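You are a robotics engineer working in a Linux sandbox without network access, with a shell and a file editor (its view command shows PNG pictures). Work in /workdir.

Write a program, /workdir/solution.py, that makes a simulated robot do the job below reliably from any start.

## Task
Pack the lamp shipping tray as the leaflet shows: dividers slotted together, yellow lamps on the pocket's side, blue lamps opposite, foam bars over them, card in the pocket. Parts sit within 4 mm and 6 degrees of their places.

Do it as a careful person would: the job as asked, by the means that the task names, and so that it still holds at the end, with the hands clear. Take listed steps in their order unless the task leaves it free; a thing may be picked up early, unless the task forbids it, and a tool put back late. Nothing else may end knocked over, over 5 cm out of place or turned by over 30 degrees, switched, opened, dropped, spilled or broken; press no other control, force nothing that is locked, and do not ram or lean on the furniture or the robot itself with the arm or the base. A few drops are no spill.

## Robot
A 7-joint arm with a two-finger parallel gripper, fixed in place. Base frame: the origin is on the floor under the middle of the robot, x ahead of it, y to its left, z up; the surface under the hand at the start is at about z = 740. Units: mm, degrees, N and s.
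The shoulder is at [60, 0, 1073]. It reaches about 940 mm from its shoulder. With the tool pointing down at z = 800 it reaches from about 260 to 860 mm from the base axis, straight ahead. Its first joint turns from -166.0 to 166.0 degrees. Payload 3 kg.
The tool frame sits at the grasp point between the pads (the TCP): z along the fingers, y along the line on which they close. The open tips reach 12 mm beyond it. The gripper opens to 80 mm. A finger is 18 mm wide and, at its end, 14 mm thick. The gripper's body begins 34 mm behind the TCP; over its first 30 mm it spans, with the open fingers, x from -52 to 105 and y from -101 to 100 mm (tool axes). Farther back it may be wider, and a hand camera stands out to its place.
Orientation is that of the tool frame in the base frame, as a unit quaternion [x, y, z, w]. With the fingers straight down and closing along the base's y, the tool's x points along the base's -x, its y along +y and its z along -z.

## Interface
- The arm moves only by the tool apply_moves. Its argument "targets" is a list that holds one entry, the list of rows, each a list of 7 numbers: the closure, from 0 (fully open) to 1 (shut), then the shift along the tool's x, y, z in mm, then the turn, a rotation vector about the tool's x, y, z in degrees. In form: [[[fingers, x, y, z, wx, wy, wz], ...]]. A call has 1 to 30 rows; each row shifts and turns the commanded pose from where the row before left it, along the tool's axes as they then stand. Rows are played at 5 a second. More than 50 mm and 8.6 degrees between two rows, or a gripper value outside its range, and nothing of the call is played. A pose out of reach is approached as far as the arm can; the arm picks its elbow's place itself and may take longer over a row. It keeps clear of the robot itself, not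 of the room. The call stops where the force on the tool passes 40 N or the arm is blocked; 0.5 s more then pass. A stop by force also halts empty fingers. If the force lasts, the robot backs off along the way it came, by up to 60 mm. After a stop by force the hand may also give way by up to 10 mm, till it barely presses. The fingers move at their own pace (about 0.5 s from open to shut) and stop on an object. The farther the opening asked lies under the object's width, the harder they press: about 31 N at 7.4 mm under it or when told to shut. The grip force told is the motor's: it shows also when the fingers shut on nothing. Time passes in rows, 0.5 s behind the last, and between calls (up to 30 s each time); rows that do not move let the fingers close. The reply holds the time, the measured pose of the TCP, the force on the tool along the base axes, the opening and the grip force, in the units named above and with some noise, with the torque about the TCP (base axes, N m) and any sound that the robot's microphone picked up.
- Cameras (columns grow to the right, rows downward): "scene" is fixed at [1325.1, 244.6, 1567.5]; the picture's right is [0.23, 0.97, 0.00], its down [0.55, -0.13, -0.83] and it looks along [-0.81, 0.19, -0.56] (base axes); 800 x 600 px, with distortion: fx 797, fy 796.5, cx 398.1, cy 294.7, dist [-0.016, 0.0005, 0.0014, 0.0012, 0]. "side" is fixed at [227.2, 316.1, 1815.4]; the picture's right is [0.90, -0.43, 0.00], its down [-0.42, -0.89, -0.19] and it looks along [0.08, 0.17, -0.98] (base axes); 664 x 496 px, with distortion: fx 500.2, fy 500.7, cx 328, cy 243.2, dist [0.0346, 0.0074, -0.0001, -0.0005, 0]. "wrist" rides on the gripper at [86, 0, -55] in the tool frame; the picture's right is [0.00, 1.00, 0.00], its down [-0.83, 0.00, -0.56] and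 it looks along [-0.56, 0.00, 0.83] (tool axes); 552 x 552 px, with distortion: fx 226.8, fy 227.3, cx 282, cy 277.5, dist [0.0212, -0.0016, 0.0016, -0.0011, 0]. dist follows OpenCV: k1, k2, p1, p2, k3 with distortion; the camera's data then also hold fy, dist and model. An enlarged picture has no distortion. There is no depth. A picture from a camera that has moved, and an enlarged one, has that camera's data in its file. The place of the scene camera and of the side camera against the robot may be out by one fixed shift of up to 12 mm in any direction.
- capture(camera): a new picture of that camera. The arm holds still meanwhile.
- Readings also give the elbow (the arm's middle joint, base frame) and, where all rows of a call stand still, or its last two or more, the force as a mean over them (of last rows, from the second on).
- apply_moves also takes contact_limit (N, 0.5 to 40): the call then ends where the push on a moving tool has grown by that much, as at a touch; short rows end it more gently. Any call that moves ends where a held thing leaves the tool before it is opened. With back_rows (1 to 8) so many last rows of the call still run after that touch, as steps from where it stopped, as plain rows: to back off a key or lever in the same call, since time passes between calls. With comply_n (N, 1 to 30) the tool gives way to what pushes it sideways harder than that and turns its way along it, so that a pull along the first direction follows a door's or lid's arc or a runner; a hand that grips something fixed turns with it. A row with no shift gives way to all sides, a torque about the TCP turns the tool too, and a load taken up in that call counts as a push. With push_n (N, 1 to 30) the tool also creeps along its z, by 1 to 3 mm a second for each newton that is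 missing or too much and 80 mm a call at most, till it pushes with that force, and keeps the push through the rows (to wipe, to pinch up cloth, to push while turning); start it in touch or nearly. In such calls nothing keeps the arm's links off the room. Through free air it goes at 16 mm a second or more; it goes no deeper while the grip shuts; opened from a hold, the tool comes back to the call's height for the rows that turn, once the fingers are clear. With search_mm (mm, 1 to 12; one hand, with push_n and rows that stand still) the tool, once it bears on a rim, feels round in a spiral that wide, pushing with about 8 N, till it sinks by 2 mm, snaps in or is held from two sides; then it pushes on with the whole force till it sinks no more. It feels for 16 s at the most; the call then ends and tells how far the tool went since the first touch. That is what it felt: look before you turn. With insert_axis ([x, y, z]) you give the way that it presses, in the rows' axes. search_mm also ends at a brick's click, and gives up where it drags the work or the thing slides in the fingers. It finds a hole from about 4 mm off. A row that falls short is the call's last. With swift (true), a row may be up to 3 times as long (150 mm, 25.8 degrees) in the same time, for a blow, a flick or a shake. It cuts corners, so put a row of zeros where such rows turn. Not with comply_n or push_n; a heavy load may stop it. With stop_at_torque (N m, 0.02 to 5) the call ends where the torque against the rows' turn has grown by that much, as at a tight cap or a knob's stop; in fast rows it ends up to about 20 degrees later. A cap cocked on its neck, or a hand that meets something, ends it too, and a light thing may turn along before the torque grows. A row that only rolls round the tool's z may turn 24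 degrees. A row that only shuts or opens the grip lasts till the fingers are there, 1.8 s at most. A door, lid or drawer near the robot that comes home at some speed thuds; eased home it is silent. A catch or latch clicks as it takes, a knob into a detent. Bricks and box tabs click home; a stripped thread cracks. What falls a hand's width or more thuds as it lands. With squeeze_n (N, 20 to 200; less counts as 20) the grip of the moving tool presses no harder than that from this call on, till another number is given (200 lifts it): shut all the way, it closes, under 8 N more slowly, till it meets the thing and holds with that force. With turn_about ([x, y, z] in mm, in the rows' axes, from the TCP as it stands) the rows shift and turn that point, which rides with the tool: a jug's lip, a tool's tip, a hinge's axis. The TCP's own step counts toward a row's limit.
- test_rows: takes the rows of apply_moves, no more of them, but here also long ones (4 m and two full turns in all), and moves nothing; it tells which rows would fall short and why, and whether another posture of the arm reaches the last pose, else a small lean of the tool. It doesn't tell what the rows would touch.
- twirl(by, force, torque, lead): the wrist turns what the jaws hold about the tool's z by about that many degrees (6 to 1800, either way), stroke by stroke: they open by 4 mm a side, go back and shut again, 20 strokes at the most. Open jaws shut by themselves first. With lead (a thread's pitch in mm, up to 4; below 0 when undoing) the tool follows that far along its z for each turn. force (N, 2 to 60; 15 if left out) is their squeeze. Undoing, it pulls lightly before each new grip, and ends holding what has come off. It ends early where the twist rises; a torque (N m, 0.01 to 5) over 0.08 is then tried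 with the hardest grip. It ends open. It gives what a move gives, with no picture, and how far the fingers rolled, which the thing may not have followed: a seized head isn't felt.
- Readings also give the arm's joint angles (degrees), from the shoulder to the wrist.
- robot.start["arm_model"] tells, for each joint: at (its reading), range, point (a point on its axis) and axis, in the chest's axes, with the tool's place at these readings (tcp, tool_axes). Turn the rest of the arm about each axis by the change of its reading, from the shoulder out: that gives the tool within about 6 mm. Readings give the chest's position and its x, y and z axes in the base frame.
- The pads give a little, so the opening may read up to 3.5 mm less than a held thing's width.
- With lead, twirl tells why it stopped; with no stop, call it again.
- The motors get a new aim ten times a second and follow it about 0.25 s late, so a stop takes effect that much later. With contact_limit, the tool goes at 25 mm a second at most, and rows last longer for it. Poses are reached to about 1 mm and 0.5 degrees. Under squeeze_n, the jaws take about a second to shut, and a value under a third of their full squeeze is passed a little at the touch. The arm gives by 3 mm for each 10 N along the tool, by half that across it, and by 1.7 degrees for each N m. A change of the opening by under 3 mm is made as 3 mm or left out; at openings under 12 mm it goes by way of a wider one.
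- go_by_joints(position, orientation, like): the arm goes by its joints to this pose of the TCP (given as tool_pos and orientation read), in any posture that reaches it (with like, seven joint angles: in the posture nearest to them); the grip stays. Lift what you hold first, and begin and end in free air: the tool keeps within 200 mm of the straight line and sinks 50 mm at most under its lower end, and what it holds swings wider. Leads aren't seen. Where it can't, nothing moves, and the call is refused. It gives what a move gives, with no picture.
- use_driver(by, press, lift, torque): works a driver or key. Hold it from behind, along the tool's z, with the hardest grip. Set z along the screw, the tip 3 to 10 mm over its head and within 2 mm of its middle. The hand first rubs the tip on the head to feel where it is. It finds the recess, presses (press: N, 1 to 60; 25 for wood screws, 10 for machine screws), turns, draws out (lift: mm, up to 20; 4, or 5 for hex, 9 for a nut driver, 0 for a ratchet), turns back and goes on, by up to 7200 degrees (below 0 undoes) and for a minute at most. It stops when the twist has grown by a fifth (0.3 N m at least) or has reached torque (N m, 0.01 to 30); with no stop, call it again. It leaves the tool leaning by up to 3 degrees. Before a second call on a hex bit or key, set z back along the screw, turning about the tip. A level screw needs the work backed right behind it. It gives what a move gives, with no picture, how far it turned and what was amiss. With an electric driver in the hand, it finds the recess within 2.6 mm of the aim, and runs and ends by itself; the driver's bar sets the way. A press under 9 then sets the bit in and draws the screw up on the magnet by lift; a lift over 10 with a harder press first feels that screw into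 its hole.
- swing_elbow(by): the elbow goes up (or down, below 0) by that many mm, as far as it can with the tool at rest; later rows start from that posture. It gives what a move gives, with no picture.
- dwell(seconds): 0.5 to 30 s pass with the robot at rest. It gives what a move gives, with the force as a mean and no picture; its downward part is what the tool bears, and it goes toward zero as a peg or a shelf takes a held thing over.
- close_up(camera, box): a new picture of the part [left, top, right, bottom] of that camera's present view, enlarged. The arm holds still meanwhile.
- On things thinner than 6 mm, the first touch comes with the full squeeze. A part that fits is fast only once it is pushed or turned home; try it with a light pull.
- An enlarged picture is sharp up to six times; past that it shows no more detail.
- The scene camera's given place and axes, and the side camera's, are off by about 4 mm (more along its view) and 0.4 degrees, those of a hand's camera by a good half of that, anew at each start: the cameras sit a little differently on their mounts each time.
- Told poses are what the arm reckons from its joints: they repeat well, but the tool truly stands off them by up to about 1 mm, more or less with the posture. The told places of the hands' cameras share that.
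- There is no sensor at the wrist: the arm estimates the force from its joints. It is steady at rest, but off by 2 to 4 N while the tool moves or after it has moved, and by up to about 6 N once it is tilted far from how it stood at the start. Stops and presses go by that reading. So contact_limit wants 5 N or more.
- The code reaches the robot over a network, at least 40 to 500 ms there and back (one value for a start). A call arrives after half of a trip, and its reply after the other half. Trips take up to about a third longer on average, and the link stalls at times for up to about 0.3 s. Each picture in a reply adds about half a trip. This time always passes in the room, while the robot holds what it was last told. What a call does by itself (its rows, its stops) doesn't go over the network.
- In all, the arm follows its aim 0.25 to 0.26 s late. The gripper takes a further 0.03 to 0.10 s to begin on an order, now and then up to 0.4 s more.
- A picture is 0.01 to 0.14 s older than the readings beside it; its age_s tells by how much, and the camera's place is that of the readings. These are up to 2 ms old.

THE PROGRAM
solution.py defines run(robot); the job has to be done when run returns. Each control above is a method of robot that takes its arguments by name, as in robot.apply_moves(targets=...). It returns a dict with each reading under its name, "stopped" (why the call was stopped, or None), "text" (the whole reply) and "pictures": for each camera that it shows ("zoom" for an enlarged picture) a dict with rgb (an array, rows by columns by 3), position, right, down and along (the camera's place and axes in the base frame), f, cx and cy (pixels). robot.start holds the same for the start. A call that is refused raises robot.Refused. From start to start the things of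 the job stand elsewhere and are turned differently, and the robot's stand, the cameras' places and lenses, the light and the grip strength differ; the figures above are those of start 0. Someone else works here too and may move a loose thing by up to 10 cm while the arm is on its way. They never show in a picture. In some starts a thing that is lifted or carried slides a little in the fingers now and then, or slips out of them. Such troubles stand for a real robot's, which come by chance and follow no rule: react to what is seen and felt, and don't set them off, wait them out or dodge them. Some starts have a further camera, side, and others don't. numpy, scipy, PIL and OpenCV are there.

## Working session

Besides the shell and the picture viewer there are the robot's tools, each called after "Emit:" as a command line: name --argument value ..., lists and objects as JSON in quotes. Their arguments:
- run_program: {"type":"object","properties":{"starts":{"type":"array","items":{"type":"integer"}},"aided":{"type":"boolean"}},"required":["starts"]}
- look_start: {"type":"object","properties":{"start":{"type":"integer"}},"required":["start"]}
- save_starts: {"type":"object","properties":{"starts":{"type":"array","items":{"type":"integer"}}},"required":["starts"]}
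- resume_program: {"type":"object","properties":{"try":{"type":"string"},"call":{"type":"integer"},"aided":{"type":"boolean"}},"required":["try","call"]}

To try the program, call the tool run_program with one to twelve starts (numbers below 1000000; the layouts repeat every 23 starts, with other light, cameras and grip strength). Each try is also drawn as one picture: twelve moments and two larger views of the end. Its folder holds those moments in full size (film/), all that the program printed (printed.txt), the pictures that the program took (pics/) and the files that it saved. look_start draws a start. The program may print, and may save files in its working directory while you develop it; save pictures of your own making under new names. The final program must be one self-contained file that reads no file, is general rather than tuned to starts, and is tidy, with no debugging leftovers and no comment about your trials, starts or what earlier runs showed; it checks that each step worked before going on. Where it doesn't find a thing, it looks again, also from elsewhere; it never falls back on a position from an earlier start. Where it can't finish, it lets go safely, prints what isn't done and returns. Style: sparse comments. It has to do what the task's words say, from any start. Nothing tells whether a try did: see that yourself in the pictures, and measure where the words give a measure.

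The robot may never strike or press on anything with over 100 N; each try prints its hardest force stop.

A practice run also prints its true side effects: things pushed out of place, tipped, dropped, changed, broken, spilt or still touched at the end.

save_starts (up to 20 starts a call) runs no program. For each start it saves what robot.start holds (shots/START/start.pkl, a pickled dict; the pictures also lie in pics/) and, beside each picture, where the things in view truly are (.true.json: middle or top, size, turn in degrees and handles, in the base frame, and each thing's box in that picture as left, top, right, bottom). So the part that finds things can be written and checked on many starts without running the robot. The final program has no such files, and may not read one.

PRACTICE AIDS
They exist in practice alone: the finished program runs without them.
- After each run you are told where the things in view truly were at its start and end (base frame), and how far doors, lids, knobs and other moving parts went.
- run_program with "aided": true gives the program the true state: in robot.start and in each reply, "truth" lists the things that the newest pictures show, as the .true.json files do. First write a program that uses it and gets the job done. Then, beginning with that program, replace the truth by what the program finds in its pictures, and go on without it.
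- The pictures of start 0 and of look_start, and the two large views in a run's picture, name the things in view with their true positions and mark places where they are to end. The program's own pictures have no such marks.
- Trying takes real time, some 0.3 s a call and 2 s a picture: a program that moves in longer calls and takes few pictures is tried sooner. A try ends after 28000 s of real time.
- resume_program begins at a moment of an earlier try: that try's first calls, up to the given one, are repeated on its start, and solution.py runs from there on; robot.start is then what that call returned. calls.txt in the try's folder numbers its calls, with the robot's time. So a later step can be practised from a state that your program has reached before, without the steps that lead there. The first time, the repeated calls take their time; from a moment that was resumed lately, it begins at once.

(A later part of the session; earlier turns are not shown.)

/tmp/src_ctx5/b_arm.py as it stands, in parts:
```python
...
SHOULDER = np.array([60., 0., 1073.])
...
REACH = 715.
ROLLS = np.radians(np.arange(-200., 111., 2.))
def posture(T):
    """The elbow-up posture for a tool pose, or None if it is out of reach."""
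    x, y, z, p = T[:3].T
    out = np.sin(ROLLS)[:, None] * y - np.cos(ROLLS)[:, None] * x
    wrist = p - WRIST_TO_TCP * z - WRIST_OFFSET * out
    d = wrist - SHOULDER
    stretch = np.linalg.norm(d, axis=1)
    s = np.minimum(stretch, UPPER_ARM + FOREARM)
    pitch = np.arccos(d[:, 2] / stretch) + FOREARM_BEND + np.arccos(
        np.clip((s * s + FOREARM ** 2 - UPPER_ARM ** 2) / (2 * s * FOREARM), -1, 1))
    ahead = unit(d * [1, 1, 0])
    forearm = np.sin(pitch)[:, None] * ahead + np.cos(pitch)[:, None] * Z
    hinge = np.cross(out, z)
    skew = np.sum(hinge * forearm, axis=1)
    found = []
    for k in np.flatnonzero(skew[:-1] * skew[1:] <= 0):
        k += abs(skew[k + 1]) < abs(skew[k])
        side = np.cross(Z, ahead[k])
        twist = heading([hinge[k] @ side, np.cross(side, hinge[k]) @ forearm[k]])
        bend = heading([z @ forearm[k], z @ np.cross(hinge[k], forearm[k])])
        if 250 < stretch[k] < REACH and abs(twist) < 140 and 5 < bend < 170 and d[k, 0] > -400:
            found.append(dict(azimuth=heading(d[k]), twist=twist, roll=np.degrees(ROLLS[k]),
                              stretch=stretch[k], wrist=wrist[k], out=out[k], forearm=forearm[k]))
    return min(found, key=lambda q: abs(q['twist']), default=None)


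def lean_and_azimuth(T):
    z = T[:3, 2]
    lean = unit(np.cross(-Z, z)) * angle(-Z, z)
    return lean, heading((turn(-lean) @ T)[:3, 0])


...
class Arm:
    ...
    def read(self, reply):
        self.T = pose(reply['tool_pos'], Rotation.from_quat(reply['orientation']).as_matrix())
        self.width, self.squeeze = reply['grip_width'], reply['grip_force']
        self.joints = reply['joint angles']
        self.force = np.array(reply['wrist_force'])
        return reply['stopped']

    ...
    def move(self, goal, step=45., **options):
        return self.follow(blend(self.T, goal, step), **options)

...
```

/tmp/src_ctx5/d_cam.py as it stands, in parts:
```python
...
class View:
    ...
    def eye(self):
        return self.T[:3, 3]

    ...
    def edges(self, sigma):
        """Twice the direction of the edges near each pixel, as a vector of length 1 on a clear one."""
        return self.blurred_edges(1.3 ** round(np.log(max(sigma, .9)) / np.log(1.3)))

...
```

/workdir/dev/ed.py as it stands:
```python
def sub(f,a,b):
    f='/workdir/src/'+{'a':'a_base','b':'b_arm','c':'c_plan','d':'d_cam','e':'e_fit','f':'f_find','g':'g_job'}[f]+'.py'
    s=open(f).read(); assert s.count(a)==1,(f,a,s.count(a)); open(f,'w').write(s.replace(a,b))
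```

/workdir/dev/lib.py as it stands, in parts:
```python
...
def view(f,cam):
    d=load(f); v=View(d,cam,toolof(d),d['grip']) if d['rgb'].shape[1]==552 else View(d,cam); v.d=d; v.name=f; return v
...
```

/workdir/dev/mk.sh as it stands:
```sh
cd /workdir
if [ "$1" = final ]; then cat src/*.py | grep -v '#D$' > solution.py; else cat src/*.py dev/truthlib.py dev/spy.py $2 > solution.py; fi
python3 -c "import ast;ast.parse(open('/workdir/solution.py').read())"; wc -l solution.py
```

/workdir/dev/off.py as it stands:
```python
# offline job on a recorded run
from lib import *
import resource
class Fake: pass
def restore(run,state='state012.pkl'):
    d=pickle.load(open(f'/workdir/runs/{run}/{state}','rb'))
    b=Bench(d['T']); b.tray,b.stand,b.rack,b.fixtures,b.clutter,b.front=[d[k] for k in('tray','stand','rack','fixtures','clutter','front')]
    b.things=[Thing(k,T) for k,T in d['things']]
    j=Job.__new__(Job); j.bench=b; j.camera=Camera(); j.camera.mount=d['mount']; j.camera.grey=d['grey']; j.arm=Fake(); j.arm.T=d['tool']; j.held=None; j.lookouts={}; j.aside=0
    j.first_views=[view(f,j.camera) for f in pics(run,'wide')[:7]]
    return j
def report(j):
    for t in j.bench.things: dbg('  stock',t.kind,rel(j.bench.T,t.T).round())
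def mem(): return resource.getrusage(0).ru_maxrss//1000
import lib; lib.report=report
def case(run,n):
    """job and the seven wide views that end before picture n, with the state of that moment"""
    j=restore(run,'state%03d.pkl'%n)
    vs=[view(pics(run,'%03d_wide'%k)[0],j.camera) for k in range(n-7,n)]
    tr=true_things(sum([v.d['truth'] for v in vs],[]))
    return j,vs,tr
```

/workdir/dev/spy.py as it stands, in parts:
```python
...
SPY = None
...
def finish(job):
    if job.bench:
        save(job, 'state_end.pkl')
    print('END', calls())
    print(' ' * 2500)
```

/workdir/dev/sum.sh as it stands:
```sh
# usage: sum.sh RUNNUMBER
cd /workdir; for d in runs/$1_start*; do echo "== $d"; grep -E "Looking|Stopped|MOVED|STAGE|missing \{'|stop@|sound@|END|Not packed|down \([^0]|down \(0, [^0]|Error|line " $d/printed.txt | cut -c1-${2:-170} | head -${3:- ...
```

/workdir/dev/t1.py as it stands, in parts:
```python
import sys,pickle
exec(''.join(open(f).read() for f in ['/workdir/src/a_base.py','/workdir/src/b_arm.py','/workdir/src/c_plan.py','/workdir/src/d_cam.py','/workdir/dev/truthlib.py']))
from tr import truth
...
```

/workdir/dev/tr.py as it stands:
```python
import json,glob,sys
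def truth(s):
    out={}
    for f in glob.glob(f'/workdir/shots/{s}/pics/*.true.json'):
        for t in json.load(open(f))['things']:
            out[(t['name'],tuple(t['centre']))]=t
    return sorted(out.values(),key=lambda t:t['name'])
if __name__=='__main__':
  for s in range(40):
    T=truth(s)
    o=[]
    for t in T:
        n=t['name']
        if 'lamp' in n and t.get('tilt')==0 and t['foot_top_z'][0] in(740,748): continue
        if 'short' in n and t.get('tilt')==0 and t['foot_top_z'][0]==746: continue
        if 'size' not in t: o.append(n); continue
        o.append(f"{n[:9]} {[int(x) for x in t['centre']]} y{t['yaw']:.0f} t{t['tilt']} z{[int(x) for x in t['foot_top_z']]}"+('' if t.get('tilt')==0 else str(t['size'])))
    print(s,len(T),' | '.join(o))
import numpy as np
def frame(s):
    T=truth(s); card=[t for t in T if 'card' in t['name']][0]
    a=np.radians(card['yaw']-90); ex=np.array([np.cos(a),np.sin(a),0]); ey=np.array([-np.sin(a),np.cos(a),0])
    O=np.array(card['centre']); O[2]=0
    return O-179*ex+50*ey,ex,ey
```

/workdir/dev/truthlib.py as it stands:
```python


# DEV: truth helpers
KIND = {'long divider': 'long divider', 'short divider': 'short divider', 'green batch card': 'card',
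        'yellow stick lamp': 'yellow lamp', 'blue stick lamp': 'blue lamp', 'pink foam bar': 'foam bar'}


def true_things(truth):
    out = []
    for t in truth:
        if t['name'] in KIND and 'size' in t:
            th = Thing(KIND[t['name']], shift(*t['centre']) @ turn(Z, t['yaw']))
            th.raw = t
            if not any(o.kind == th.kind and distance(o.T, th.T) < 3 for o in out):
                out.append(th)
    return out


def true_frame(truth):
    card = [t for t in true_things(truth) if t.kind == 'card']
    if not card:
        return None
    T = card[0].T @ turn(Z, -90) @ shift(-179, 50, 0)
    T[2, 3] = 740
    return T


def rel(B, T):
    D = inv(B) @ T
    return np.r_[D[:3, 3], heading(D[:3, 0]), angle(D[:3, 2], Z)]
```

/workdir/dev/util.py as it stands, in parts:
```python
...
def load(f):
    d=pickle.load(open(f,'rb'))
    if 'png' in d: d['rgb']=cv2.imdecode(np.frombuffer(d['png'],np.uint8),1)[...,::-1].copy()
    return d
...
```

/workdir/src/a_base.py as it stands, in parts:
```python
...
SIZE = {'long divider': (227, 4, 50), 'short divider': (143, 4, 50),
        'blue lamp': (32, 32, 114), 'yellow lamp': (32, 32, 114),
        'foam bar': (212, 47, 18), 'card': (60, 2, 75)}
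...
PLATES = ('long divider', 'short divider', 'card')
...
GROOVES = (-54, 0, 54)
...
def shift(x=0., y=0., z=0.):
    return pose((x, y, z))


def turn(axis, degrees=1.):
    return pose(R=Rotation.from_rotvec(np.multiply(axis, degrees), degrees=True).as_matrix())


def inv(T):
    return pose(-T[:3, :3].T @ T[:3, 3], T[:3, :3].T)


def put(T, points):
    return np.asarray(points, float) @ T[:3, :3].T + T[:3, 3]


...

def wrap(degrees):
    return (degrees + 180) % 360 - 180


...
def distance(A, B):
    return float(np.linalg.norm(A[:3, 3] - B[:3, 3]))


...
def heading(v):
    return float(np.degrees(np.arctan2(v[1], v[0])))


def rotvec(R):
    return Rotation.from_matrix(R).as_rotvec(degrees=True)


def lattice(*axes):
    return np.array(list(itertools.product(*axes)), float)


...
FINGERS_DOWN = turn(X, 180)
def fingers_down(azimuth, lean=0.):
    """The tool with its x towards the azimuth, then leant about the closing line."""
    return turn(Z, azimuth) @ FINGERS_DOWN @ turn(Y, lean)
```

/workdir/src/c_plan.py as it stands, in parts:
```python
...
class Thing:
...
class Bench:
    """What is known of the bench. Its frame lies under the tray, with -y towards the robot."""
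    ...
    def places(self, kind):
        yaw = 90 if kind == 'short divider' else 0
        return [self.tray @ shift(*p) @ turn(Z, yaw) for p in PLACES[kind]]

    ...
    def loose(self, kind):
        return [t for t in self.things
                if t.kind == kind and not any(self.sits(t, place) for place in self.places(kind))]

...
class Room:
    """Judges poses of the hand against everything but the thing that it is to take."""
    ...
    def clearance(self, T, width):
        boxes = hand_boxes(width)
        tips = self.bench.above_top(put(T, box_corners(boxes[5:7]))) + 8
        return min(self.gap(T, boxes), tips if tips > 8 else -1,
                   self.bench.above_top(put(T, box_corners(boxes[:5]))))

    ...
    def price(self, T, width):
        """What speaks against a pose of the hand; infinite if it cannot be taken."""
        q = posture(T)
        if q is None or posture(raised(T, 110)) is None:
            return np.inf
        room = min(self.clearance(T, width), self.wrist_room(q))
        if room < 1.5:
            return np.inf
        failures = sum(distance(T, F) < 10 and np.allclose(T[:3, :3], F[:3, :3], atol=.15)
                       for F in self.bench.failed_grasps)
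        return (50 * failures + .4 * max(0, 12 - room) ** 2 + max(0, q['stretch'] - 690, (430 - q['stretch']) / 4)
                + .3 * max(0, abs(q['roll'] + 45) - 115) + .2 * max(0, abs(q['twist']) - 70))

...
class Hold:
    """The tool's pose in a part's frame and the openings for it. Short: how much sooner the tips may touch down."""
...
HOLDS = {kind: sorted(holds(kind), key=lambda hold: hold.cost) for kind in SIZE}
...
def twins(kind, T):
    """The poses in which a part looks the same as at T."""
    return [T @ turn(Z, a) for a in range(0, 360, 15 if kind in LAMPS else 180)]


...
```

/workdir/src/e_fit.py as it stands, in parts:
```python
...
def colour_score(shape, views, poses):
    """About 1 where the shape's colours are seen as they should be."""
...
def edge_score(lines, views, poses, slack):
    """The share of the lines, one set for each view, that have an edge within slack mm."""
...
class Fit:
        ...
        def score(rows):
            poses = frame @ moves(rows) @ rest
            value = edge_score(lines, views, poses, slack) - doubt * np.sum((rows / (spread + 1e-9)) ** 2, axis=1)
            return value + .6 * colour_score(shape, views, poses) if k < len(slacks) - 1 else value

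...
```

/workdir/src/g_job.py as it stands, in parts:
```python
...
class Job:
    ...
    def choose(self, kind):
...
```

Emit:
run_program --starts '[21,22,7,8]' --aided true

```text
start 21: the program crashed; ended at 53 s after 41 calls; force stops 0; side effects: none; picture: runs/016_start21/film.png
truly, at the start (base frame, mm): long divider middle [779.0, 169.0, 771.0], turned 45.0 degrees; short divider middle [709.0, 239.0, 771.0], turned 45.0 degrees; short divider middle [732.0, 216.0, 771.0], turned 45.0 degrees; short divider middle [755.0, 192.0, 771.0], turned 45.0 degrees; green batch card middle [685.0, 262.0, 783.0], turned 45.0 degrees; yellow stick lamp middle [472.0, 520.0, 797.0], turned -135.0 degrees; yellow stick lamp middle [387.0, 712.0, 797.0], turned -141.0 degrees; yellow stick lamp middle [365.0, 375.0, 797.0], turned 8.0 degrees; yellow stick lamp middle [329.0, 672.0, 797.0], turned -129.0 degrees; pink foam bar middle [521.0, 171.0, 749.0], turned 125.0 degrees; blue stick lamp middle [547.0, 753.0, 797.0], turned 158.0 degrees; blue stick lamp middle [221.0, 577.0, 797.0], turned 82.0 degrees; blue stick lamp middle [244.0, 455.0, 797.0], turned -167.0 degrees; blue stick lamp middle [276.0, 611.0, 797.0], turned 134.0 degrees; pink foam bar middle [501.0, 332.0, 749.0], turned -45.0 degrees; yellow lead middle [215.0, 660.0, 743.0]
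truly, at the end (base frame, mm): long divider middle [779.0, 169.0, 771.0], turned 45.0 degrees; short divider middle [709.0, 239.0, 771.0], turned 45.0 degrees; short divider middle [732.0, 216.0, 771.0], turned 45.0 degrees; short divider middle [755.0, 192.0, 771.0], turned 45.0 degrees; green batch card middle [685.0, 262.0, 783.0], turned 45.0 degrees; yellow stick lamp middle [472.0, 520.0, 797.0], turned -135.0 degrees; yellow stick lamp middle [387.0, 712.0, 797.0], turned -141.0 degrees; yellow stick lamp middle [365.0, 375.0, 797.0], turned 8.0 degrees; yellow stick lamp middle [329.0, 672.0, 797.0], turned -129.0 degrees; pink foam bar middle [521.0, 171.0, 749.0], turned 125.0 degrees; blue stick lamp middle [547.0, 753.0, 797.0], turned 158.0 degrees; blue stick lamp middle [221.0, 577.0, 797.0], turned 82.0 degrees; blue stick lamp middle [244.0, 455.0, 797.0], turned -167.0 degrees; blue stick lamp middle [276.0, 611.0, 797.0], turned 134.0 degrees; pink foam bar middle [501.0, 332.0, 749.0], turned -45.0 degrees; lamp shipping tray middle [591.0, 422.0, 775.0], turned -45.0 degrees
leaflet [-697.  201.    0.   -0.    0.] e0.78 c0.79
calibrated 5 [ 1.7 -0.6  0.4 -0.1  0. ] [ 3.3 -2.5  3.  -0.   0.1 -0.1] 0.2495849943554218
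stand [245. -50.   0.  -0.   0.] e0.44 c0.44
rack [-235.  -50.    0.    0.    0.] e0.66 c0.25
       long divider [311. -50.  31.  90.   0.] e0.43 c0.69
       long divider [570. -90.  25.  90.   6.] e0.25 c0.57
       long divider [588. -87.   2.  90.  90.] e0.36 c0.58
       long divider [568. -54.  25.  89.   0.] e0.19 c0.48
       long divider [588. -54.   2. -89.  90.] e0.18 c0.41
Traceback (most recent call last):
  File "solution.py", line 1800, in run
    job.run()
    ~~~~~~~^^
  File "solution.py", line 1783, in run
    self.explore()
    ~~~~~~~~~~~~^^
  File "solution.py", line 1507, in explore
    self.take_stock(views)
    ~~~~~~~~~~~~~~~^^^^^^^
  File "solution.py", line 1552, in take_stock
    self.find(kind, views, self.first_views)
    ~~~~~~~~~^^^^^^^^^^^^^^^^^^^^^^^^^^^^^^^
  File "solution.py", line 1539, in find
    poses = tumbled_boards(kind, straight_edges(rest, bench.T))
                                 ~~~~~~~~~~~~~~^^^^^^^^^^^^^^^
  File "solution.py", line 1277, in straight_edges
    support = edge_score([ruler] * len(views), views, poses, 1.)
  File "solution.py", line 1060, in edge_score
    found = cv2.remap(view.edges(slack * np.median(scale)), uv, None, cv2.INTER_LINEAR)
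cv2.error: OpenCV(4.12.0) /io/opencv/modules/imgproc/src/imgwarp.cpp:1713: error: (-215:Assertion failed) dst.cols < SHRT_MAX && dst.rows < SHRT_MAX && src.cols < SHRT_MAX && src.rows < SHRT_MAX in function 'remap'

start 22: the program ran to its end; ended at 1016 s after 610 calls; force stops 0; side effects: none; picture: runs/016_start22/film.png
truly, at the start (base frame, mm): long divider middle [779.0, 98.0, 771.0], turned 45.0 degrees; short divider middle [709.0, 168.0, 771.0], turned 45.0 degrees; short divider middle [732.0, 145.0, 771.0], turned 45.0 degrees; short divider middle [755.0, 122.0, 771.0], turned 45.0 degrees; green batch card middle [685.0, 192.0, 783.0], turned 45.0 degrees; yellow stick lamp middle [330.0, 337.0, 797.0], turned -28.0 degrees; yellow stick lamp middle [575.0, 550.0, 797.0], turned -126.0 degrees; yellow stick lamp middle [438.0, 483.0, 805.0], turned -45.0 degrees; yellow stick lamp middle [189.0, 450.0, 797.0], turned 174.0 degrees; pink foam bar middle [442.0, 196.0, 749.0], turned -49.0 degrees; blue stick lamp middle [292.0, 561.0, 797.0], turned -21.0 degrees; blue stick lamp middle [347.0, 486.0, 805.0], turned -45.0 degrees; blue stick lamp middle [399.0, 633.0, 797.0], turned -13.0 degrees; blue stick lamp middle [340.0, 603.0, 797.0], turned 25.0 degrees; pink foam bar middle [470.0, 289.0, 749.0], turned -42.0 degrees; yellow lead middle [215.0, 589.0, 743.0]
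truly, at the end (base frame, mm): long divider middle [594.0, 354.0, 799.0], turned 135.0 degrees; short divider middle [594.0, 354.0, 799.0], turned 45.0 degrees; short divider middle [556.0, 392.0, 799.0], turned 45.0 degrees; short divider middle [632.0, 315.0, 799.0], turned 45.0 degrees; green batch card middle [685.0, 192.0, 783.0], turned 45.0 degrees; yellow stick lamp middle [590.0, 312.0, 803.0], turned 92.0 degrees; yellow stick lamp middle [514.0, 388.0, 803.0], turned -126.0 degrees; yellow stick lamp middle [552.0, 350.0, 803.0], turned -45.0 degrees; yellow stick lamp middle [628.0, 273.0, 803.0], turned 114.0 degrees; pink foam bar middle [618.0, 377.0, 833.0], turned -45.0 degrees; blue stick lamp middle [598.0, 396.0, 803.0], turned -21.0 degrees; blue stick lamp middle [636.0, 358.0, 803.0], turned -45.0 degrees; blue stick lamp middle [675.0, 319.0, 803.0], turned -58.0 degrees; blue stick lamp middle [560.0, 434.0, 803.0], turned 25.0 degrees; pink foam bar middle [470.0, 289.0, 749.0], turned -42.0 degrees; lamp shipping tray middle [591.0, 351.0, 775.0], turned -45.0 degrees

start 7: the program ran to its end; ended at 781 s after 381 calls; force stops 0; side effects: none; picture: runs/016_start7/film.png
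truly, at the start (base frame, mm): long divider middle [792.0, 274.0, 765.0], turned 48.0 degrees; short divider middle [673.0, 345.0, 771.0], turned 45.0 degrees; short divider middle [697.0, 322.0, 771.0], turned 45.0 degrees; short divider middle [720.0, 298.0, 771.0], turned 45.0 degrees; green batch card middle [650.0, 368.0, 783.0], turned 45.0 degrees; yellow stick lamp middle [346.0, 521.0, 797.0], turned 134.0 degrees; yellow stick lamp middle [302.0, 757.0, 797.0], turned -67.0 degrees; yellow stick lamp middle [295.0, 470.0, 797.0], turned 156.0 degrees; yellow stick lamp middle [463.0, 769.0, 797.0], turned 1.0 degrees; pink foam bar middle [454.0, 317.0, 749.0], turned 137.0 degrees; blue stick lamp middle [268.0, 619.0, 805.0], turned -45.0 degrees; blue stick lamp middle [206.0, 547.0, 797.0], turned 153.0 degrees; blue stick lamp middle [180.0, 634.0, 797.0], turned 119.0 degrees; blue stick lamp middle [519.0, 736.0, 797.0], turned 108.0 degrees; pink foam bar middle [487.0, 411.0, 749.0], turned 131.0 degrees
truly, at the end (base frame, mm): long divider middle [558.0, 531.0, 799.0], turned 135.0 degrees; short divider middle [596.0, 493.0, 799.0], turned 45.0 degrees; short divider middle [558.0, 531.0, 799.0], turned 45.0 degrees; short divider middle [520.0, 569.0, 799.0], turned 45.0 degrees; green batch card middle [465.0, 514.0, 802.0], turned 135.0 degrees; yellow stick lamp middle [478.0, 565.0, 803.0], turned 134.0 degrees; yellow stick lamp middle [592.0, 451.0, 803.0], turned -81.0 degrees; yellow stick lamp middle [516.0, 527.0, 803.0], turned 156.0 degrees; yellow stick lamp middle [554.0, 489.0, 803.0], turned 45.0 degrees; pink foam bar middle [582.0, 555.0, 833.0], turned 135.0 degrees; blue stick lamp middle [639.0, 498.0, 803.0],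 turned 0.0 degrees; blue stick lamp middle [525.0, 611.0, 803.0], turned 154.0 degrees; blue stick lamp middle [601.0, 535.0, 803.0], turned 118.0 degrees; blue stick lamp middle [562.0, 573.0, 803.0], turned 152.0 degrees; pink foam bar middle [535.0, 507.0, 833.0], turned 135.0 degrees; lamp shipping tray middle [555.0, 528.0, 775.0], turned -45.0 degrees

start 8: the program ran to its end; ended at 666 s after 363 calls; force stops 0; side effects: none; picture: runs/016_start8/film.png
truly, at the start (base frame, mm): long divider middle [774.0, 122.0, 765.0], turned 39.0 degrees; short divider middle [709.0, 239.0, 771.0], turned 45.0 degrees; short divider middle [732.0, 216.0, 771.0], turned 45.0 degrees; short divider middle [755.0, 192.0, 771.0], turned 45.0 degrees; green batch card middle [685.0, 262.0, 783.0], turned 45.0 degrees; yellow stick lamp middle [284.0, 564.0, 797.0], turned -60.0 degrees; yellow stick lamp middle [590.0, 611.0, 797.0], turned -108.0 degrees; yellow stick lamp middle [541.0, 296.0, 797.0], turned 141.0 degrees; yellow stick lamp middle [517.0, 658.0, 772.0], turned 125.0 degrees; pink foam bar middle [379.0, 324.0, 749.0], turned -56.0 degrees; blue stick lamp middle [359.0, 675.0, 797.0], turned -68.0 degrees; blue stick lamp middle [422.0, 403.0, 797.0], turned -143.0 degrees; blue stick lamp middle [175.0, 558.0, 797.0], turned -84.0 degrees; blue stick lamp middle [459.0, 783.0, 797.0], turned -116.0 degrees; pink foam bar middle [587.0, 137.0, 749.0], turned -46.0 degrees; yellow lead middle [215.0, 660.0, 743.0]
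truly, at the end (base frame, mm): long divider middle [594.0, 425.0, 799.0], turned 136.0 degrees; short divider middle [633.0, 388.0, 799.0], turned 45.0 degrees; short divider middle [594.0, 425.0, 799.0], turned 45.0 degrees; short divider middle [556.0, 463.0, 799.0], turned 45.0 degrees; green batch card middle [500.0, 408.0, 802.0], turned 135.0 degrees; yellow stick lamp middle [552.0, 421.0, 803.0], turned -60.0 degrees; yellow stick lamp middle [628.0, 344.0, 803.0], turned -138.0 degrees; yellow stick lamp middle [513.0, 458.0, 803.0], turned 141.0 degrees; yellow stick lamp middle [590.0, 383.0, 803.0], turned -16.0 degrees; pink foam bar middle [570.0, 400.0, 833.0], turned -44.0 degrees; blue stick lamp middle [674.0, 391.0, 803.0], turned -113.0 degrees; blue stick lamp middle [559.0, 505.0, 803.0], turned -143.0 degrees; blue stick lamp middle [637.0, 429.0, 803.0], turned -84.0 degrees; blue stick lamp middle [598.0, 468.0, 803.0], turned -71.0 degrees; pink foam bar middle [618.0, 447.0, 833.0], turned -45.0 degrees; lamp shipping tray middle [591.0, 422.0, 775.0], turned -45.0 degrees
```

```bash
cd /workdir && sh dev/sum.sh 016 150 14; grep -n -A12 "foam bar packs" runs/016_start22/printed.txt | cut -c1-170 | head -50; grep -h "^leaflet" runs/01*/printed.txt
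```

```text
== runs/016_start21
  File "<frozen runpy>", line 203, in _run_module_as_main
  File "<frozen runpy>", line 88, in _run_code
  File "solution.py", line 1800, in run
  File "solution.py", line 1783, in run
  File "solution.py", line 1507, in explore
  File "solution.py", line 1552, in take_stock
  File "solution.py", line 1539, in find
  File "solution.py", line 1277, in straight_edges
  File "solution.py", line 1060, in edge_score
== runs/016_start22
Looking again: no foam bar within reach
Looking again: no foam bar within reach
Looking again: no foam bar within reach
Looking again: no foam bar within reach
Looking again: no foam bar within reach
Looking again: no foam bar within reach
Looking again: no foam bar within reach
Looking again: no foam bar within reach
Looking again: no foam bar within reach
Not packed: 1 x foam bar, 1 x card
END [call 610 p115 t1016 real 572 cpu 192 500MB]
== runs/016_start7
foam bar STAGE cost 47 G [0. 0. 6.] [-0. -0. 90.] from [  34. -135.    9.  176.    0.] to [  20. -200.    9.  180.    0.] [call 315 p59 t656 real 376 
END [call 381 p68 t781 real 430 cpu 119 405MB]
== runs/016_start8
END [call 363 p65 t666 real 413 cpu 137 388MB]
166:foam bar packs cost 34 G [0. 0. 6.] [-0.  0.  0.] from [   4. -218.    9.   -4.    0.] to [-0. 33. 96. -0.  0.] [call 302 p56 t575 real 366 cpu 126 392MB]
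167-   look e0.67 c0.75 shift [-0.  0.  0.] err[-0.1  0.4  0.2] tilt 0/0
168-       foam bar [   4. -218.    9.  176.    0.] e0.68 c0.75
169-       foam bar [  58. -222.    9.  176.    0.] e0.55 c0.62
170-       foam bar [ -42. -133.    9.    2.    0.] e0.76 c0.78
171-   look e0.69 c0.75 shift [-0.  -0.1  0. ] err[-0.1  0.5  0.2] tilt 0/0
172-       foam bar [  58. -222.    9.  176.    0.] e0.60 c0.68
173-       foam bar [   4. -218.    9.  176.    0.] e0.69 c0.75
174-       foam bar [ 112. -225.    9.  176.    0.] e0.65 c0.56
175-   gripped 32.0 11.0 off [ 0.3 -0.1 -0.4]  [  36.   24.   -6.  147.   14.   10. -114.]
176-   in hand err[-0.3  0.1 -0.2] tilt 0/0
177-   down (0, 0) aim -1 touched height 29.8 [-0.1 -1.5 -0.9] 42.5
178-   seated e0.70 c0.67 [ 0.2  0.6  0.  -0.2  0. ]
leaflet [ 35. 207.   0.  -0.   0.] e0.56 c0.78
leaflet [-45. 199.   0.   1.   0.] e0.55 c0.68
leaflet [ 36. 191.   0.   3.   0.] e0.65 c0.70
leaflet [ 67. 160.   0.   6.   0.] e0.68 c0.76
leaflet [ 39. 206.   0.  -1.   0.] e0.57 c0.78
leaflet [-20. 205.   0.   0.   0.] e0.66 c0.77
leaflet [ -7. 193.   0.  -5.   0.] e0.65 c0.71
leaflet [-16. 175.   0.  -1.   0.] e0.60 c0.66
leaflet [-27. 171.   0.  -1.   0.] e0.59 c0.69
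leaflet [-16. 198.   0.   2.   0.] e0.61 c0.74
leaflet [135. 159.   0.  15.   0.] e0.58 c0.64
leaflet [ 24. 145.   0.  -8.   0.] e0.65 c0.67
leaflet [102. 174.   0.   5.   0.] e0.63 c0.81
leaflet [135. 159.   0.  15.   0.] e0.58 c0.64
leaflet [-19. 215.   0.  -1.   0.] e0.70 c0.51
leaflet [ 50. 198.   0.  -4.   0.] e0.65 c0.69
leaflet [ 25. 201.   0.   2.   0.] e0.61 c0.69
leaflet [-87. 176.   0.   3.   0.] e0.67 c0.80
leaflet [ -2. 180.   0.  -2.   0.] e0.62 c0.73
leaflet [-38. 192.   0.  -1.   0.] e0.70 c0.76
leaflet [-27. 171.   0.  -1.   0.] e0.58 c0.65
leaflet [-697.  201.    0.   -0.    0.] e0.78 c0.79
leaflet [-697.  200.    0.   -0.    0.] e0.79 c0.81
leaflet [ 30. 189.   0.   5.   0.] e0.64 c0.79
leaflet [-698.  203.    0.   -0.    0.] e0.75 c0.79
```

```bash
cd /workdir && sed -n '179,192p' runs/016_start22/printed.txt | cut -c1-170; ls runs/016_start22/*.pkl | grep state; cd dev; cat > q3.py <<'E'
from off import *
j=restore('016_start22','state_end.pkl'); b=j.bench
th=b.loose('foam bar')[0]; print(rel(b.T,th.T), len(b.clutter))
room=Room(b,th)
c=put(inv(b.T),b.clutter); print('clutter near',c[(abs(c[:,0])<250)&(c[:,1]<-70)].round()[::5][:20])
for h in HOLDS['foam bar']:
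    for T in twins('foam bar',th.T):
        G=T@h.G; q=posture(G)
        print(h.G[0,3],h.final,rotvec((h.G@FINGERS_DOWN)[:3,:3]).round(),q and round(q['stretch']),'%.1f'%room.clearance(G,h.approach),room.price(G,h.approach)) if h.cost<18 else 0
E
python3 q3.py
```

```text
   rests e0.70 c0.67 [ 0.2  0.6  0.  -0.2  0. ] err[-0.7 -0.1  0.2] tilt 0/0 true err[-0.9 -0.6  0.2] tilt 0/0
Looking again: no foam bar within reach
[call 323 p59 t607 real 383 cpu 128 392MB]
       foam bar [ -42. -133.    9.    3.    0.] e0.68 c0.94
       foam bar [ -86. -135.    9.    3.    0.] e0.46 c0.67
       foam bar [   2. -131.    9.    3.    0.] e0.45 c0.69
       foam bar [-141. -137.    9.    2.    0.] e0.34 c0.49
       foam bar [  56. -128.    9.    3.    0.] e0.33 c0.47
       card [179. -50.  44.  90.   0.] e0.54 c0.55
       card [430.  32.   1. -87.  90.] e0.30 c0.83
       card [393.  29.   1.  94.  90.] e0.14 c0.83
       card [179. -50.  44.  92.   0.] e0.52 c0.55
       card [430.  32.  -1. -85.  88.] e0.31 c0.79
  stock foam bar [ -42. -133.    9.    3.    0.] err[-0.4  0.3  0.2] tilt 0/0
runs/016_start22/state012.pkl
runs/016_start22/state066.pkl
runs/016_start22/state073.pkl
runs/016_start22/state080.pkl
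runs/016_start22/state087.pkl
runs/016_start22/state094.pkl
runs/016_start22/state101.pkl
runs/016_start22/state108.pkl
runs/016_start22/state115.pkl
runs/016_start22/state_end.pkl
[ -42.06 -133.08    9.      2.54    0.  ] 13186
clutter near [[-246. -188.    4.]
 [-240. -182.    9.]
 [-228. -188.    4.]
 [-222. -182.    4.]]
0.0 True [-0.  0.  0.] 428 -16.2 inf
0.0 True [-0.  0.  0.] 428 -16.2 inf
0.0 False [-0. -0. 90.] 428 -14.0 inf
0.0 False [-0. -0. 90.] 428 -5.3 inf
0.0 True [ -0. -12.   0.] 435 -15.9 inf
0.0 True [ -0. -12.   0.] 445 -17.7 inf
0.0 False [ 9. -9. 90.] None -10.7 inf
0.0 False [ 9. -9. 90.] 468 -15.8 inf
0.0 True [-0. 12.  0.] 445 -17.7 inf
0.0 True [-0. 12.  0.] None -15.9 inf
0.0 False [-9.  9. 90.] 468 -15.6 inf
0.0 False [-9.  9. 90.] None 4.9 inf
0.0 True [ -0. -24.   0.] 448 -15.0 inf
0.0 True [ -0. -24.   0.] 465 -21.9 inf
0.0 False [ 19. -19.  89.] None -0.1 inf
0.0 False [ 19. -19.  89.] 512 -18.1 inf
54.0 True [-0.  0.  0.] 442 -16.8 inf
54.0 True [-0.  0.  0.] 420 -15.0 inf
54.0 False [-0. -0. 90.] 442 -14.0 inf
54.0 False [-0. -0. 90.] 420 -3.0 inf
-54.0 True [-0.  0.  0.] 420 -15.0 inf
-54.0 True [-0.  0.  0.] 442 -16.8 inf
-54.0 False [-0. -0. 90.] 420 -13.5 inf
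-54.0 False [-0. -0. 90.] 442 1.3 inf
```

```bash
cd /workdir/dev; python3 - <<'E'
from ed import sub
sub('c',"""        for x, lean in itertools.product((0, 54, -54), (0, 12, -12, 24)):
            grip = shift(x, 0, height / 2 - 3)
            cost = .3 * abs(x) + .6 * abs(lean)
            found.append(Hold(grip @ fingers_down(0, lean), thick, 7, cost, shut=29))
""","""        for x, lean in itertools.product((0, 54, -54), (0, 12, -12, 24, -24, 36, -36, 45, -45)):
            grip = shift(x, 0, height / 2 - 3 + max(0, abs(lean) - 12) / 8)
            cost = .3 * abs(x) + .6 * abs(lean)
            found.append(Hold(grip @ fingers_down(0, lean), thick, 7, cost, abs(lean) < 30, shut=29))
""")
sub('c',"""    elif kind in PLATES and abs(T[2, 1]) > .95:
        spots, azimuths, width = [(0, 0, 0)], heading(T[:3, 0]) + np.arange(0, 360, 45), 22
    else:
        return []
    return [Hold(inv(T) @ shift(*put(T, p) + (SIZE[kind][1] / 2 + 12) * Z) @ fingers_down(azimuth),
""","""    elif kind in PLATES and abs(T[2, 1]) > .95:
        spots, azimuths, width = [(0, 0, 0)], heading(T[:3, 0]) + np.arange(0, 360, 45), 22
    elif kind == 'foam bar' and T[2, 2] > .95:
        spots, azimuths, width = lattice(GROOVES, (0, 12, -12), [0]), heading(T[:3, 0]) + np.array([90, 270]), 0
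    else:
        return []
    return [Hold(inv(T) @ shift(*put(T, p) + (min(SIZE[kind]) / 2 + 12) * Z) @ fingers_down(azimuth),
""")
sub('e',"""        found = cv2.remap(view.edges(slack * np.median(scale)), uv, None, cv2.INTER_LINEAR)
""","""        found = cv2.remap(view.edges(slack * np.median(scale)), uv, None, cv2.INTER_LINEAR)
""")
sub('f',"""    def score(part):
        outline = edge_score([shape.sketch] * len(views), views, part, slack)
        return outline + .6 * colour_score(shape, views, part)

    if not len(poses):
        return []
    poses = poses[np.argsort(-np.concatenate([score(poses[k:k + 1000]) for k in range(0, len(poses), 1000)]))]
""","""    def score(part):
        outline = edge_score([shape.sketch] * len(views), views, part, slack)
        return outline + .6 * colour_score(shape, views, part)

    poses = poses[ranking(score, poses)]
""")
sub('f',"""def best_guesses(""","""def ranking(score, poses):
    scores = [score(poses[k:k + 1000]) for k in range(0, len(poses), 1000)]
    return np.argsort(-np.concatenate([[], *scores]))


def best_guesses(""")
sub('f',"""    support = edge_score([ruler] * len(views), views, poses, 1.)
    kept = np.zeros((0, 2, 3))
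    for pair in ends[np.argsort(-support)[:3000]]:
""","""    kept = np.zeros((0, 2, 3))
    for pair in ends[ranking(lambda part: edge_score([ruler] * len(views), views, part, 1.), poses)[:3000]]:
""")
E
cat > q3.py <<'E'
from off import *
for run,st in (('016_start22','state_end.pkl'),('016_start7','state_end.pkl'),('011_start0','state_end.pkl'),('011_start2','state_end.pkl'),('011_start4','state_end.pkl')):
    j=restore(run,st); b=j.bench
    b.things=[t for t in b.things if t.kind not in('foam bar','card')]+[Thing('foam bar',b.places('foam bar')[0])]
    print(run,rel(b.T,shift(*SHOULDER))[:2])
    for x,y,a in ((-42,-133,2.5),(0,-112,0),(-60,-115,0),(60,-125,12),(0,-190,80),(120,-130,-20)):
        th=Thing('foam bar',b.T@shift(x,y,9)@turn(Z,a)); b.things.append(th); t=time.time()
        try: p=j.choose('foam bar'); print('   ',(x,y,a),'packs' if p.final else 'slide' if p.hold.slides else 'stage',round(p.cost),p.hold.G[:3,3].round(),rotvec((p.hold.G@FINGERS_DOWN)[:3,:3]).round(),rel(b.T,p.target)[[0,1,3]].round(),'%.0fs'%(time.time()-t))
        except Trouble as e: print('   ',(x,y,a),e)
        b.things.remove(th)
E
python3 q3.py
```

```text
016_start22 [-127.48 -627.43]
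    (-42, -133, 2.5) slide 15 [54.  0. 21.] [ -0.   0. -90.] [  -7. -194.    2.] 1s
    (0, -112, 0) stage 93 [-54.   0.   8.] [-19.  19.  89.] [ 180. -179.  180.] 2s
    (-60, -115, 0) slide 22 [ 54. -12.  21.] [ -0.   0. -90.] [  32. -207.   -0.] 1s
    (60, -125, 12) stage 67 [0. 0. 8.] [-19.  19.  89.] [ 200. -179.  180.] 3s
    (0, -190, 80) packs 46 [0. 0. 6.] [ -0. -12.   0.] [ -0. -33. 180.] 0s
    (120, -130, -20) stage 63 [-54.   0.   6.] [-0. -0. 90.] [ 180. -179.  180.] 2s
016_start7 [  22.39 -727.61]
    (-42, -133, 2.5) stage 70 [-54.   0.   6.] [-9.  9. 90.] [ 120. -200.  180.] 2s
    (0, -112, 0) no foam bar within reach
    (-60, -115, 0) slide 36 [  0. -12.  21.] [ -0.   0. -90.] [ 105. -210.    0.] 1s
    (60, -125, 12) stage 69 [54.  0.  6.] [-9.  9. 90.] [ 200. -180.  180.] 2s
    (0, -190, 80) packs 38 [0. 0. 6.] [-0.  0.  0.] [ -0. -33.   0.] 0s
    (120, -130, -20) stage 63 [-54.   0.   6.] [-0. -0. 90.] [ 180. -180.  180.] 2s
011_start0 [-260.44 -619.66]
    (-42, -133, 2.5) stage 67 [0. 0. 8.] [-19.  19.  89.] [ 120. -200.  180.] 2s
    (0, -112, 0) stage 72 [0. 0. 8.] [-19.  19.  89.] [ 180. -180.  180.] 2s
    (-60, -115, 0) stage 69 [0. 0. 8.] [-19.  19.  89.] [ 160. -200.  180.] 2s
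    (60, -125, 12) stage 58 [0. 0. 8.] [-19.  19.  89.] [ 140. -200.  180.] 2s
    (0, -190, 80) packs 38 [0. 0. 6.] [-0.  0.  0.] [  0. -33. 180.] 0s
    (120, -130, -20) stage 63 [-54.   0.   6.] [-0. -0. 90.] [ 180. -180.  180.] 1s
011_start2 [ 122.55 -577.86]
    (-42, -133, 2.5) stage 156 [-54.   0.   9.] [ 28. -28.  87.] [ 200. -200.  180.] 2s
    (0, -112, 0) no foam bar within reach
    (-60, -115, 0) stage 116 [0. 0. 9.] [ 28. -28.  87.] [-360. -120.  -90.] 1s
    (60, -125, 12) stage 112 [54.  0.  6.] [-0. -0. 90.] [300. 120. 180.] 2s
    (0, -190, 80) packs 57 [0. 0. 8.] [ -0. -24.   0.] [  0. -33. 180.] 0s
    (120, -130, -20) stage 88 [-54.   0.   6.] [-0. -0. 90.] [320. 100. 180.] 2s
011_start4 [ -27.62 -677.16]
    (-42, -133, 2.5) slide 14 [54.  0. 21.] [ -0.   0. -90.] [  29. -204.    2.] 1s
    (0, -112, 0) no foam bar within reach
    (-60, -115, 0) slide 20 [ 54. -12.  21.] [ -0.   0. -90.] [  32. -207.   -0.] 1s
    (60, -125, 12) stage 69 [0. 0. 8.] [-19.  19.  89.] [ 200. -180.  180.] 2s
    (0, -190, 80) packs 42 [0. 0. 6.] [-0.  0.  0.] [  0. -33.  -0.] 0s
    (120, -130, -20) stage 63 [-54.   0.   6.] [-0. -0. 90.] [ 180. -180.  180.] 2s
```

```bash
cd /workdir; python3 - <<'E'
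import pickle
s=pickle.load(open('shots/0/start.pkl','rb'))
for j in s['arm_model']['joints'] if 'joints' in s['arm_model'] else s['arm_model']: print(j)
E
grep -h "gripped" runs/01[1-6]_*/printed.txt | sed 's/.*\[\(.*\)\]$/\1/' | python3 -c "
import sys,numpy as np
a=np.array([[float(x) for x in l.split()] for l in sys.stdin]); print(len(a)); print(a.min(0)); print(a.max(0)); print(a[np.argsort(a[:,5])[:8]])"
```

```text
at
range
point
axis
slides
tcp
tool_axes
256
[ -32.  -61. -145.   37.  -82.    5. -159.]
[105.  80.  31. 158. 116.  95.  64.]
[[ 76.  32. -20. 131. -38.   5. -56.]
 [  3.  36.  -3. 126.  15.   6. -14.]
 [ 15.  25.   9. 139.  10.   6. -32.]
 [-14.  36.   3. 116.  30.   6. -41.]
 [ 19.  27.  -1. 140.  36.   7. -30.]
 [ 49.  20.  -7. 141.  22.   8. -24.]
 [ 68.  23.   5. 149. -15.   8. -46.]
 [ 73.  23.   2. 149.  -6.   8. -54.]]
```

```bash
cd /workdir; python3 - <<'E'
import pickle
s=pickle.load(open('shots/0/start.pkl','rb'))
print(s['arm_model']['range']); print(s['arm_model']['at'])
E
cd dev; cat > q4.py <<'E'
from lib import *
for r in (400,450,500,550,600):
    print(r,[[(lambda q: '--' if q is None else round(q['twist']))(posture(shift(r+60,0,755)@turn(Y,-l)@fingers_down(az))) for l in (0,12,24,36,45)] for az in (180,0,90)])
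E
python3 q4.py
```

```text
[[-164.0, 164.0], [-99.0, 99.0], [-164.0, 164.0], [6.0, 174.0], [-164.0, 164.0], [-33.0, 179.0], [-209.0, 119.0]]
[54.82, -8.89, 54.86, 127.06, 8.53, 58.44, 104.91]
400 [[0, '--', '--', '--', '--'], [0, '--', '--', '--', '--'], [0, '--', '--', '--', '--']]
450 [[0, '--', '--', '--', '--'], [0, '--', '--', '--', '--'], [0, '--', '--', '--', '--']]
500 [[0, '--', '--', '--', '--'], [0, '--', '--', '--', '--'], [0, '--', '--', '--', '--']]
550 [[0, '--', '--', '--', '--'], [0, '--', '--', '--', '--'], [0, '--', '--', '--', '--']]
600 [[0, 0, '--', '--', '--'], [0, 0, '--', '--', '--'], [0, 0, '--', '--', '--']]
```

```bash
cd /workdir/dev; python3 - <<'E'
from ed import sub
s=open('/workdir/src/b_arm.py').read()
i=s.index("    found = []\n    for k in np.flatnonzero(skew"); j=s.index("def lean_and_azimuth")
s=s[:i]+'''    side = np.cross(Z, ahead)
    twist = np.degrees(np.arctan2(dot(np.cross(side, hinge), forearm), dot(hinge, side)))
    bend = np.degrees(np.arctan2(np.cross(hinge, forearm) @ z, forearm @ z))
    able = (skew < .14) & (stretch > 250) & (stretch < REACH) & (abs(twist) < 140) & (bend > -24) & (bend < 170) & (d[:, 0] > -400)
    k = np.argmin(np.where(able, abs(twist) + 200 * skew, np.inf))
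    if not able[k] or skew[k] > (.14 if abs(bend[k]) < 25 else .04):
        return None
    return dict(twist=twist[k], bend=bend[k], roll=np.degrees(ROLLS[k]), stretch=stretch[k],
                wrist=wrist[k], forearm=forearm[k])


'''+s[j:]
s=s.replace("skew = np.sum(hinge * forearm, axis=1)","skew = abs(dot(hinge, forearm))")
open('/workdir/src/b_arm.py','w').write(s)
sub('a',"def wrap(degrees):","def dot(u, v):\n    return np.sum(u * v, axis=-1)\n\n\ndef wrap(degrees):")
sub('c',"+ .2 * max(0, abs(q['twist']) - 70))","+ .2 * max(0, abs(q['twist']) - 70) + 2 * max(0, 7 - q['bend']))")
E
python3 q4.py; cat > q5.py <<'E'
from lib import *
new=posture
src=open('/tmp/src_ctx5/b_arm.py').read(); ns=dict(globals()); exec(src[:src.index('def lean_and')],ns); old=ns['posture']
r=np.random.default_rng(1); n=[0,0,0,0]; dd=[]
for _ in range(4000):
    a=r.uniform(0,100); rad=r.uniform(400,900)
    T=turn(Z,a)@shift(rad,0,r.uniform(760,1000))@turn(np.r_[r.normal(0,25,2),0])@fingers_down(r.uniform(0,360))
    o,q=old(T),new(T); n[(o is not None)*2+(q is not None)]+=1
    if o and q: dd.append((abs(o['twist']-q['twist']),abs(o['roll']-q['roll']),q['bend']))
dd=np.array(dd); print(n, np.percentile(dd[:,:2],(50,90,99),axis=0))
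T=shift(600,0,800)@fingers_down(180)
for f in (old,new):
    t=time.time(); [f(T) for _ in range(500)]; print((time.time()-t)/.5,'ms')
E
python3 q5.py
```

```text
400 [[0, 0, '--', '--', '--'], [0, 0, '--', '--', '--'], [0, 0, '--', '--', '--']]
450 [[0, 0, 134, '--', '--'], [0, 0, -134, '--', '--'], [0, 0, -134, '--', '--']]
500 [[0, 0, 0, '--', '--'], [0, 0, 0, '--', '--'], [0, 0, 0, '--', '--']]
550 [[0, 0, 0, '--', '--'], [0, 0, 0, '--', '--'], [0, 0, 0, '--', '--']]
600 [[0, 0, 0, 138, '--'], [0, 0, 0, -138, '--'], [0, 0, 0, -138, '--']]
[1093, 237, 0, 2670] [[  0.     0.  ]
 [  1.85   2.  ]
 [134.47 133.86]]
0.18397808074951172 ms
0.14623594284057617 ms
```

```bash
cd /workdir/dev; python3 - <<'E'
from ed import sub
sub('b',"""    able = (skew < .14) & (stretch > 250) & (stretch < REACH) & (abs(twist) < 140) & (bend > -24) & (bend < 170) & (d[:, 0] > -400)
    k = np.argmin(np.where(able, abs(twist) + 200 * skew, np.inf))
    if not able[k] or skew[k] > (.14 if abs(bend[k]) < 25 else .04):
        return None
""","""    bent = (skew < .03) & (abs(twist) < 140) & (bend > 5) & (bend < 170)
    straight = (skew < .14) & (abs(twist) < 40) & (abs(bend) < 24)  # a small swing of the elbow does the rest
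    able = (bent | straight) & (stretch > 250) & (stretch < REACH) & (d[:, 0] > -400)
    if not able.any():
        return None
    k = np.argmin(np.where(able, abs(twist) + 200 * skew, np.inf))
""")
E
python3 q4.py; python3 q5.py; python3 q3.py | cut -c1-110
cat > /tmp/patch1.py <<'E'


def job_run(self):
    arm = self.arm
    self.bench = Bench(shift(600, 0, 600)); self.bench.stand = self.bench.rack = np.eye(4)
    home = turn(Z, 50) @ shift(550, 0, 1080) @ fingers_down(180)
    arm.move(home)
    for r, lean, side, az, z in ((500, 12, 0, 180, 950), (480, 30, 0, 180, 950), (480, 30, 8, 0, 950), (450, 25, -8, 90, 930), (520, 36, 5, 20, 930), (430, 20, 0, 160, 930)):
        T = turn(Z, 50) @ shift(r + 40, 0, z) @ turn(Y, -lean) @ turn(X, side) @ fingers_down(az)
        q = posture(T)
        if q is None:
            print('none'); continue
        t = SPY.last['time_s']
        s = arm.move(T)
        print({k: round(q[k]) for k in ('twist', 'bend', 'roll')}, s, np.round(arm.joints), '%.1f %.1f' % (distance(arm.T, T), np.linalg.norm(rotvec((inv(T) @ arm.T)[:3, :3]))), 't %.1f' % (SPY.last['time_s'] - t))
        s = arm.move(home)
        print('    home', s, np.round(arm.joints), '%.1f' % distance(arm.T, home))


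Job.run = job_run
E
cd ..; sh dev/mk.sh dev /tmp/patch1.py
```

```text
400 [[0, 0, '--', '--', '--'], [0, 0, '--', '--', '--'], [0, 0, '--', '--', '--']]
450 [[0, 0, '--', '--', '--'], [0, 0, '--', '--', '--'], [0, 0, '--', '--', '--']]
500 [[0, 0, 0, '--', '--'], [0, 0, 0, '--', '--'], [0, 0, 0, '--', '--']]
550 [[0, 0, 0, '--', '--'], [0, 0, 0, '--', '--'], [0, 0, 0, '--', '--']]
600 [[0, 0, 0, '--', '--'], [0, 0, 0, '--', '--'], [0, 0, 0, '--', '--']]
[1154, 176, 0, 2670] [[ 0.    0.  ]
 [ 1.79  2.  ]
 [39.61 32.62]]
0.1724076271057129 ms
0.14278602600097656 ms
016_start22 [-127.48 -627.43]
    (-42, -133, 2.5) stage 132 [0. 0. 6.] [-9.  9. 90.] [  40. -219.   -0.] 2s
    (0, -112, 0) stage 118 [54.  0.  9.] [ 28. -28.  87.] [ 180. -179.   -0.] 3s
    (-60, -115, 0) stage 140 [-54.   0.   8.] [-19.  19.  89.] [ 160. -199.  180.] 3s
    (60, -125, 12) stage 67 [0. 0. 8.] [-19.  19.  89.] [ 200. -179.  180.] 3s
    (0, -190, 80) packs 46 [0. 0. 6.] [ -0. -12.   0.] [ -0. -33. 180.] 0s
    (120, -130, -20) stage 63 [-54.   0.   6.] [-0. -0. 90.] [ 180. -179.  180.] 2s
016_start7 [  22.39 -727.61]
    (-42, -133, 2.5) stage 72 [-54.   0.   6.] [-9.  9. 90.] [ 180. -180.  180.] 2s
    (0, -112, 0) stage 134 [-54.   0.   8.] [-19.  19.  89.] [ 240. -180.  180.] 2s
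    (-60, -115, 0) stage 131 [0. 0. 8.] [-19.  19.  89.] [ 180. -180.  180.] 2s
    (60, -125, 12) stage 74 [54.  0.  6.] [-9.  9. 90.] [ 200. -180.  180.] 2s
    (0, -190, 80) packs 38 [0. 0. 6.] [-0.  0.  0.] [ -0. -33.   0.] 0s
    (120, -130, -20) stage 63 [-54.   0.   6.] [-0. -0. 90.] [ 180. -180.  180.] 2s
011_start0 [-260.44 -619.66]
    (-42, -133, 2.5) stage 71 [-54.   0.   6.] [-9.  9. 90.] [ 120. -200.  180.] 2s
    (0, -112, 0) stage 85 [-54.   0.   8.] [-19.  19.  89.] [  80. -220.  180.] 2s
    (-60, -115, 0) stage 94 [0. 0. 9.] [ 28. -28.  87.] [   0. -200.  180.] 2s
    (60, -125, 12) stage 57 [0. 0. 8.] [-19.  19.  89.] [ 140. -200.  180.] 2s
    (0, -190, 80) packs 38 [0. 0. 6.] [-0.  0.  0.] [  0. -33. 180.] 0s
    (120, -130, -20) stage 63 [-54.   0.   6.] [-0. -0. 90.] [ 180. -180.  180.] 2s
011_start2 [ 122.55 -577.86]
    (-42, -133, 2.5) stage 141 [54.  0.  6.] [-9.  9. 90.] [-240. -240.  180.] 2s
    (0, -112, 0) stage 145 [-54.   0.   9.] [ 28. -28.  87.] [ 200. -200.  180.] 2s
    (-60, -115, 0) stage 116 [0. 0. 9.] [ 28. -28.  87.] [-360. -120.  -90.] 2s
    (60, -125, 12) stage 112 [54.  0.  6.] [-0. -0. 90.] [300. 120. 180.] 2s
    (0, -190, 80) packs 57 [0. 0. 8.] [ -0. -24.   0.] [  0. -33. 180.] 0s
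    (120, -130, -20) stage 88 [-54.   0.   6.] [-0. -0. 90.] [320. 100. 180.] 2s
011_start4 [ -27.62 -677.16]
    (-42, -133, 2.5) stage 82 [-54.   0.   6.] [-9.  9. 90.] [ 180. -180.  180.] 2s
    (0, -112, 0) stage 144 [-54.   0.   8.] [-19.  19.  89.] [ 240. -180.  180.] 2s
    (-60, -115, 0) stage 154 [0. 0. 8.] [-19.  19.  89.] [-320. -239.   -0.] 2s
    (60, -125, 12) stage 78 [0. 0. 9.] [ 28. -28.  87.] [ 140. -200.  180.] 2s
    (0, -190, 80) packs 42 [0. 0. 6.] [-0.  0.  0.] [  0. -33.  -0.] 0s
    (120, -130, -20) stage 63 [-54.   0.   6.] [-0. -0. 90.] [ 180. -180.  180.] 2s
1957 solution.py
```

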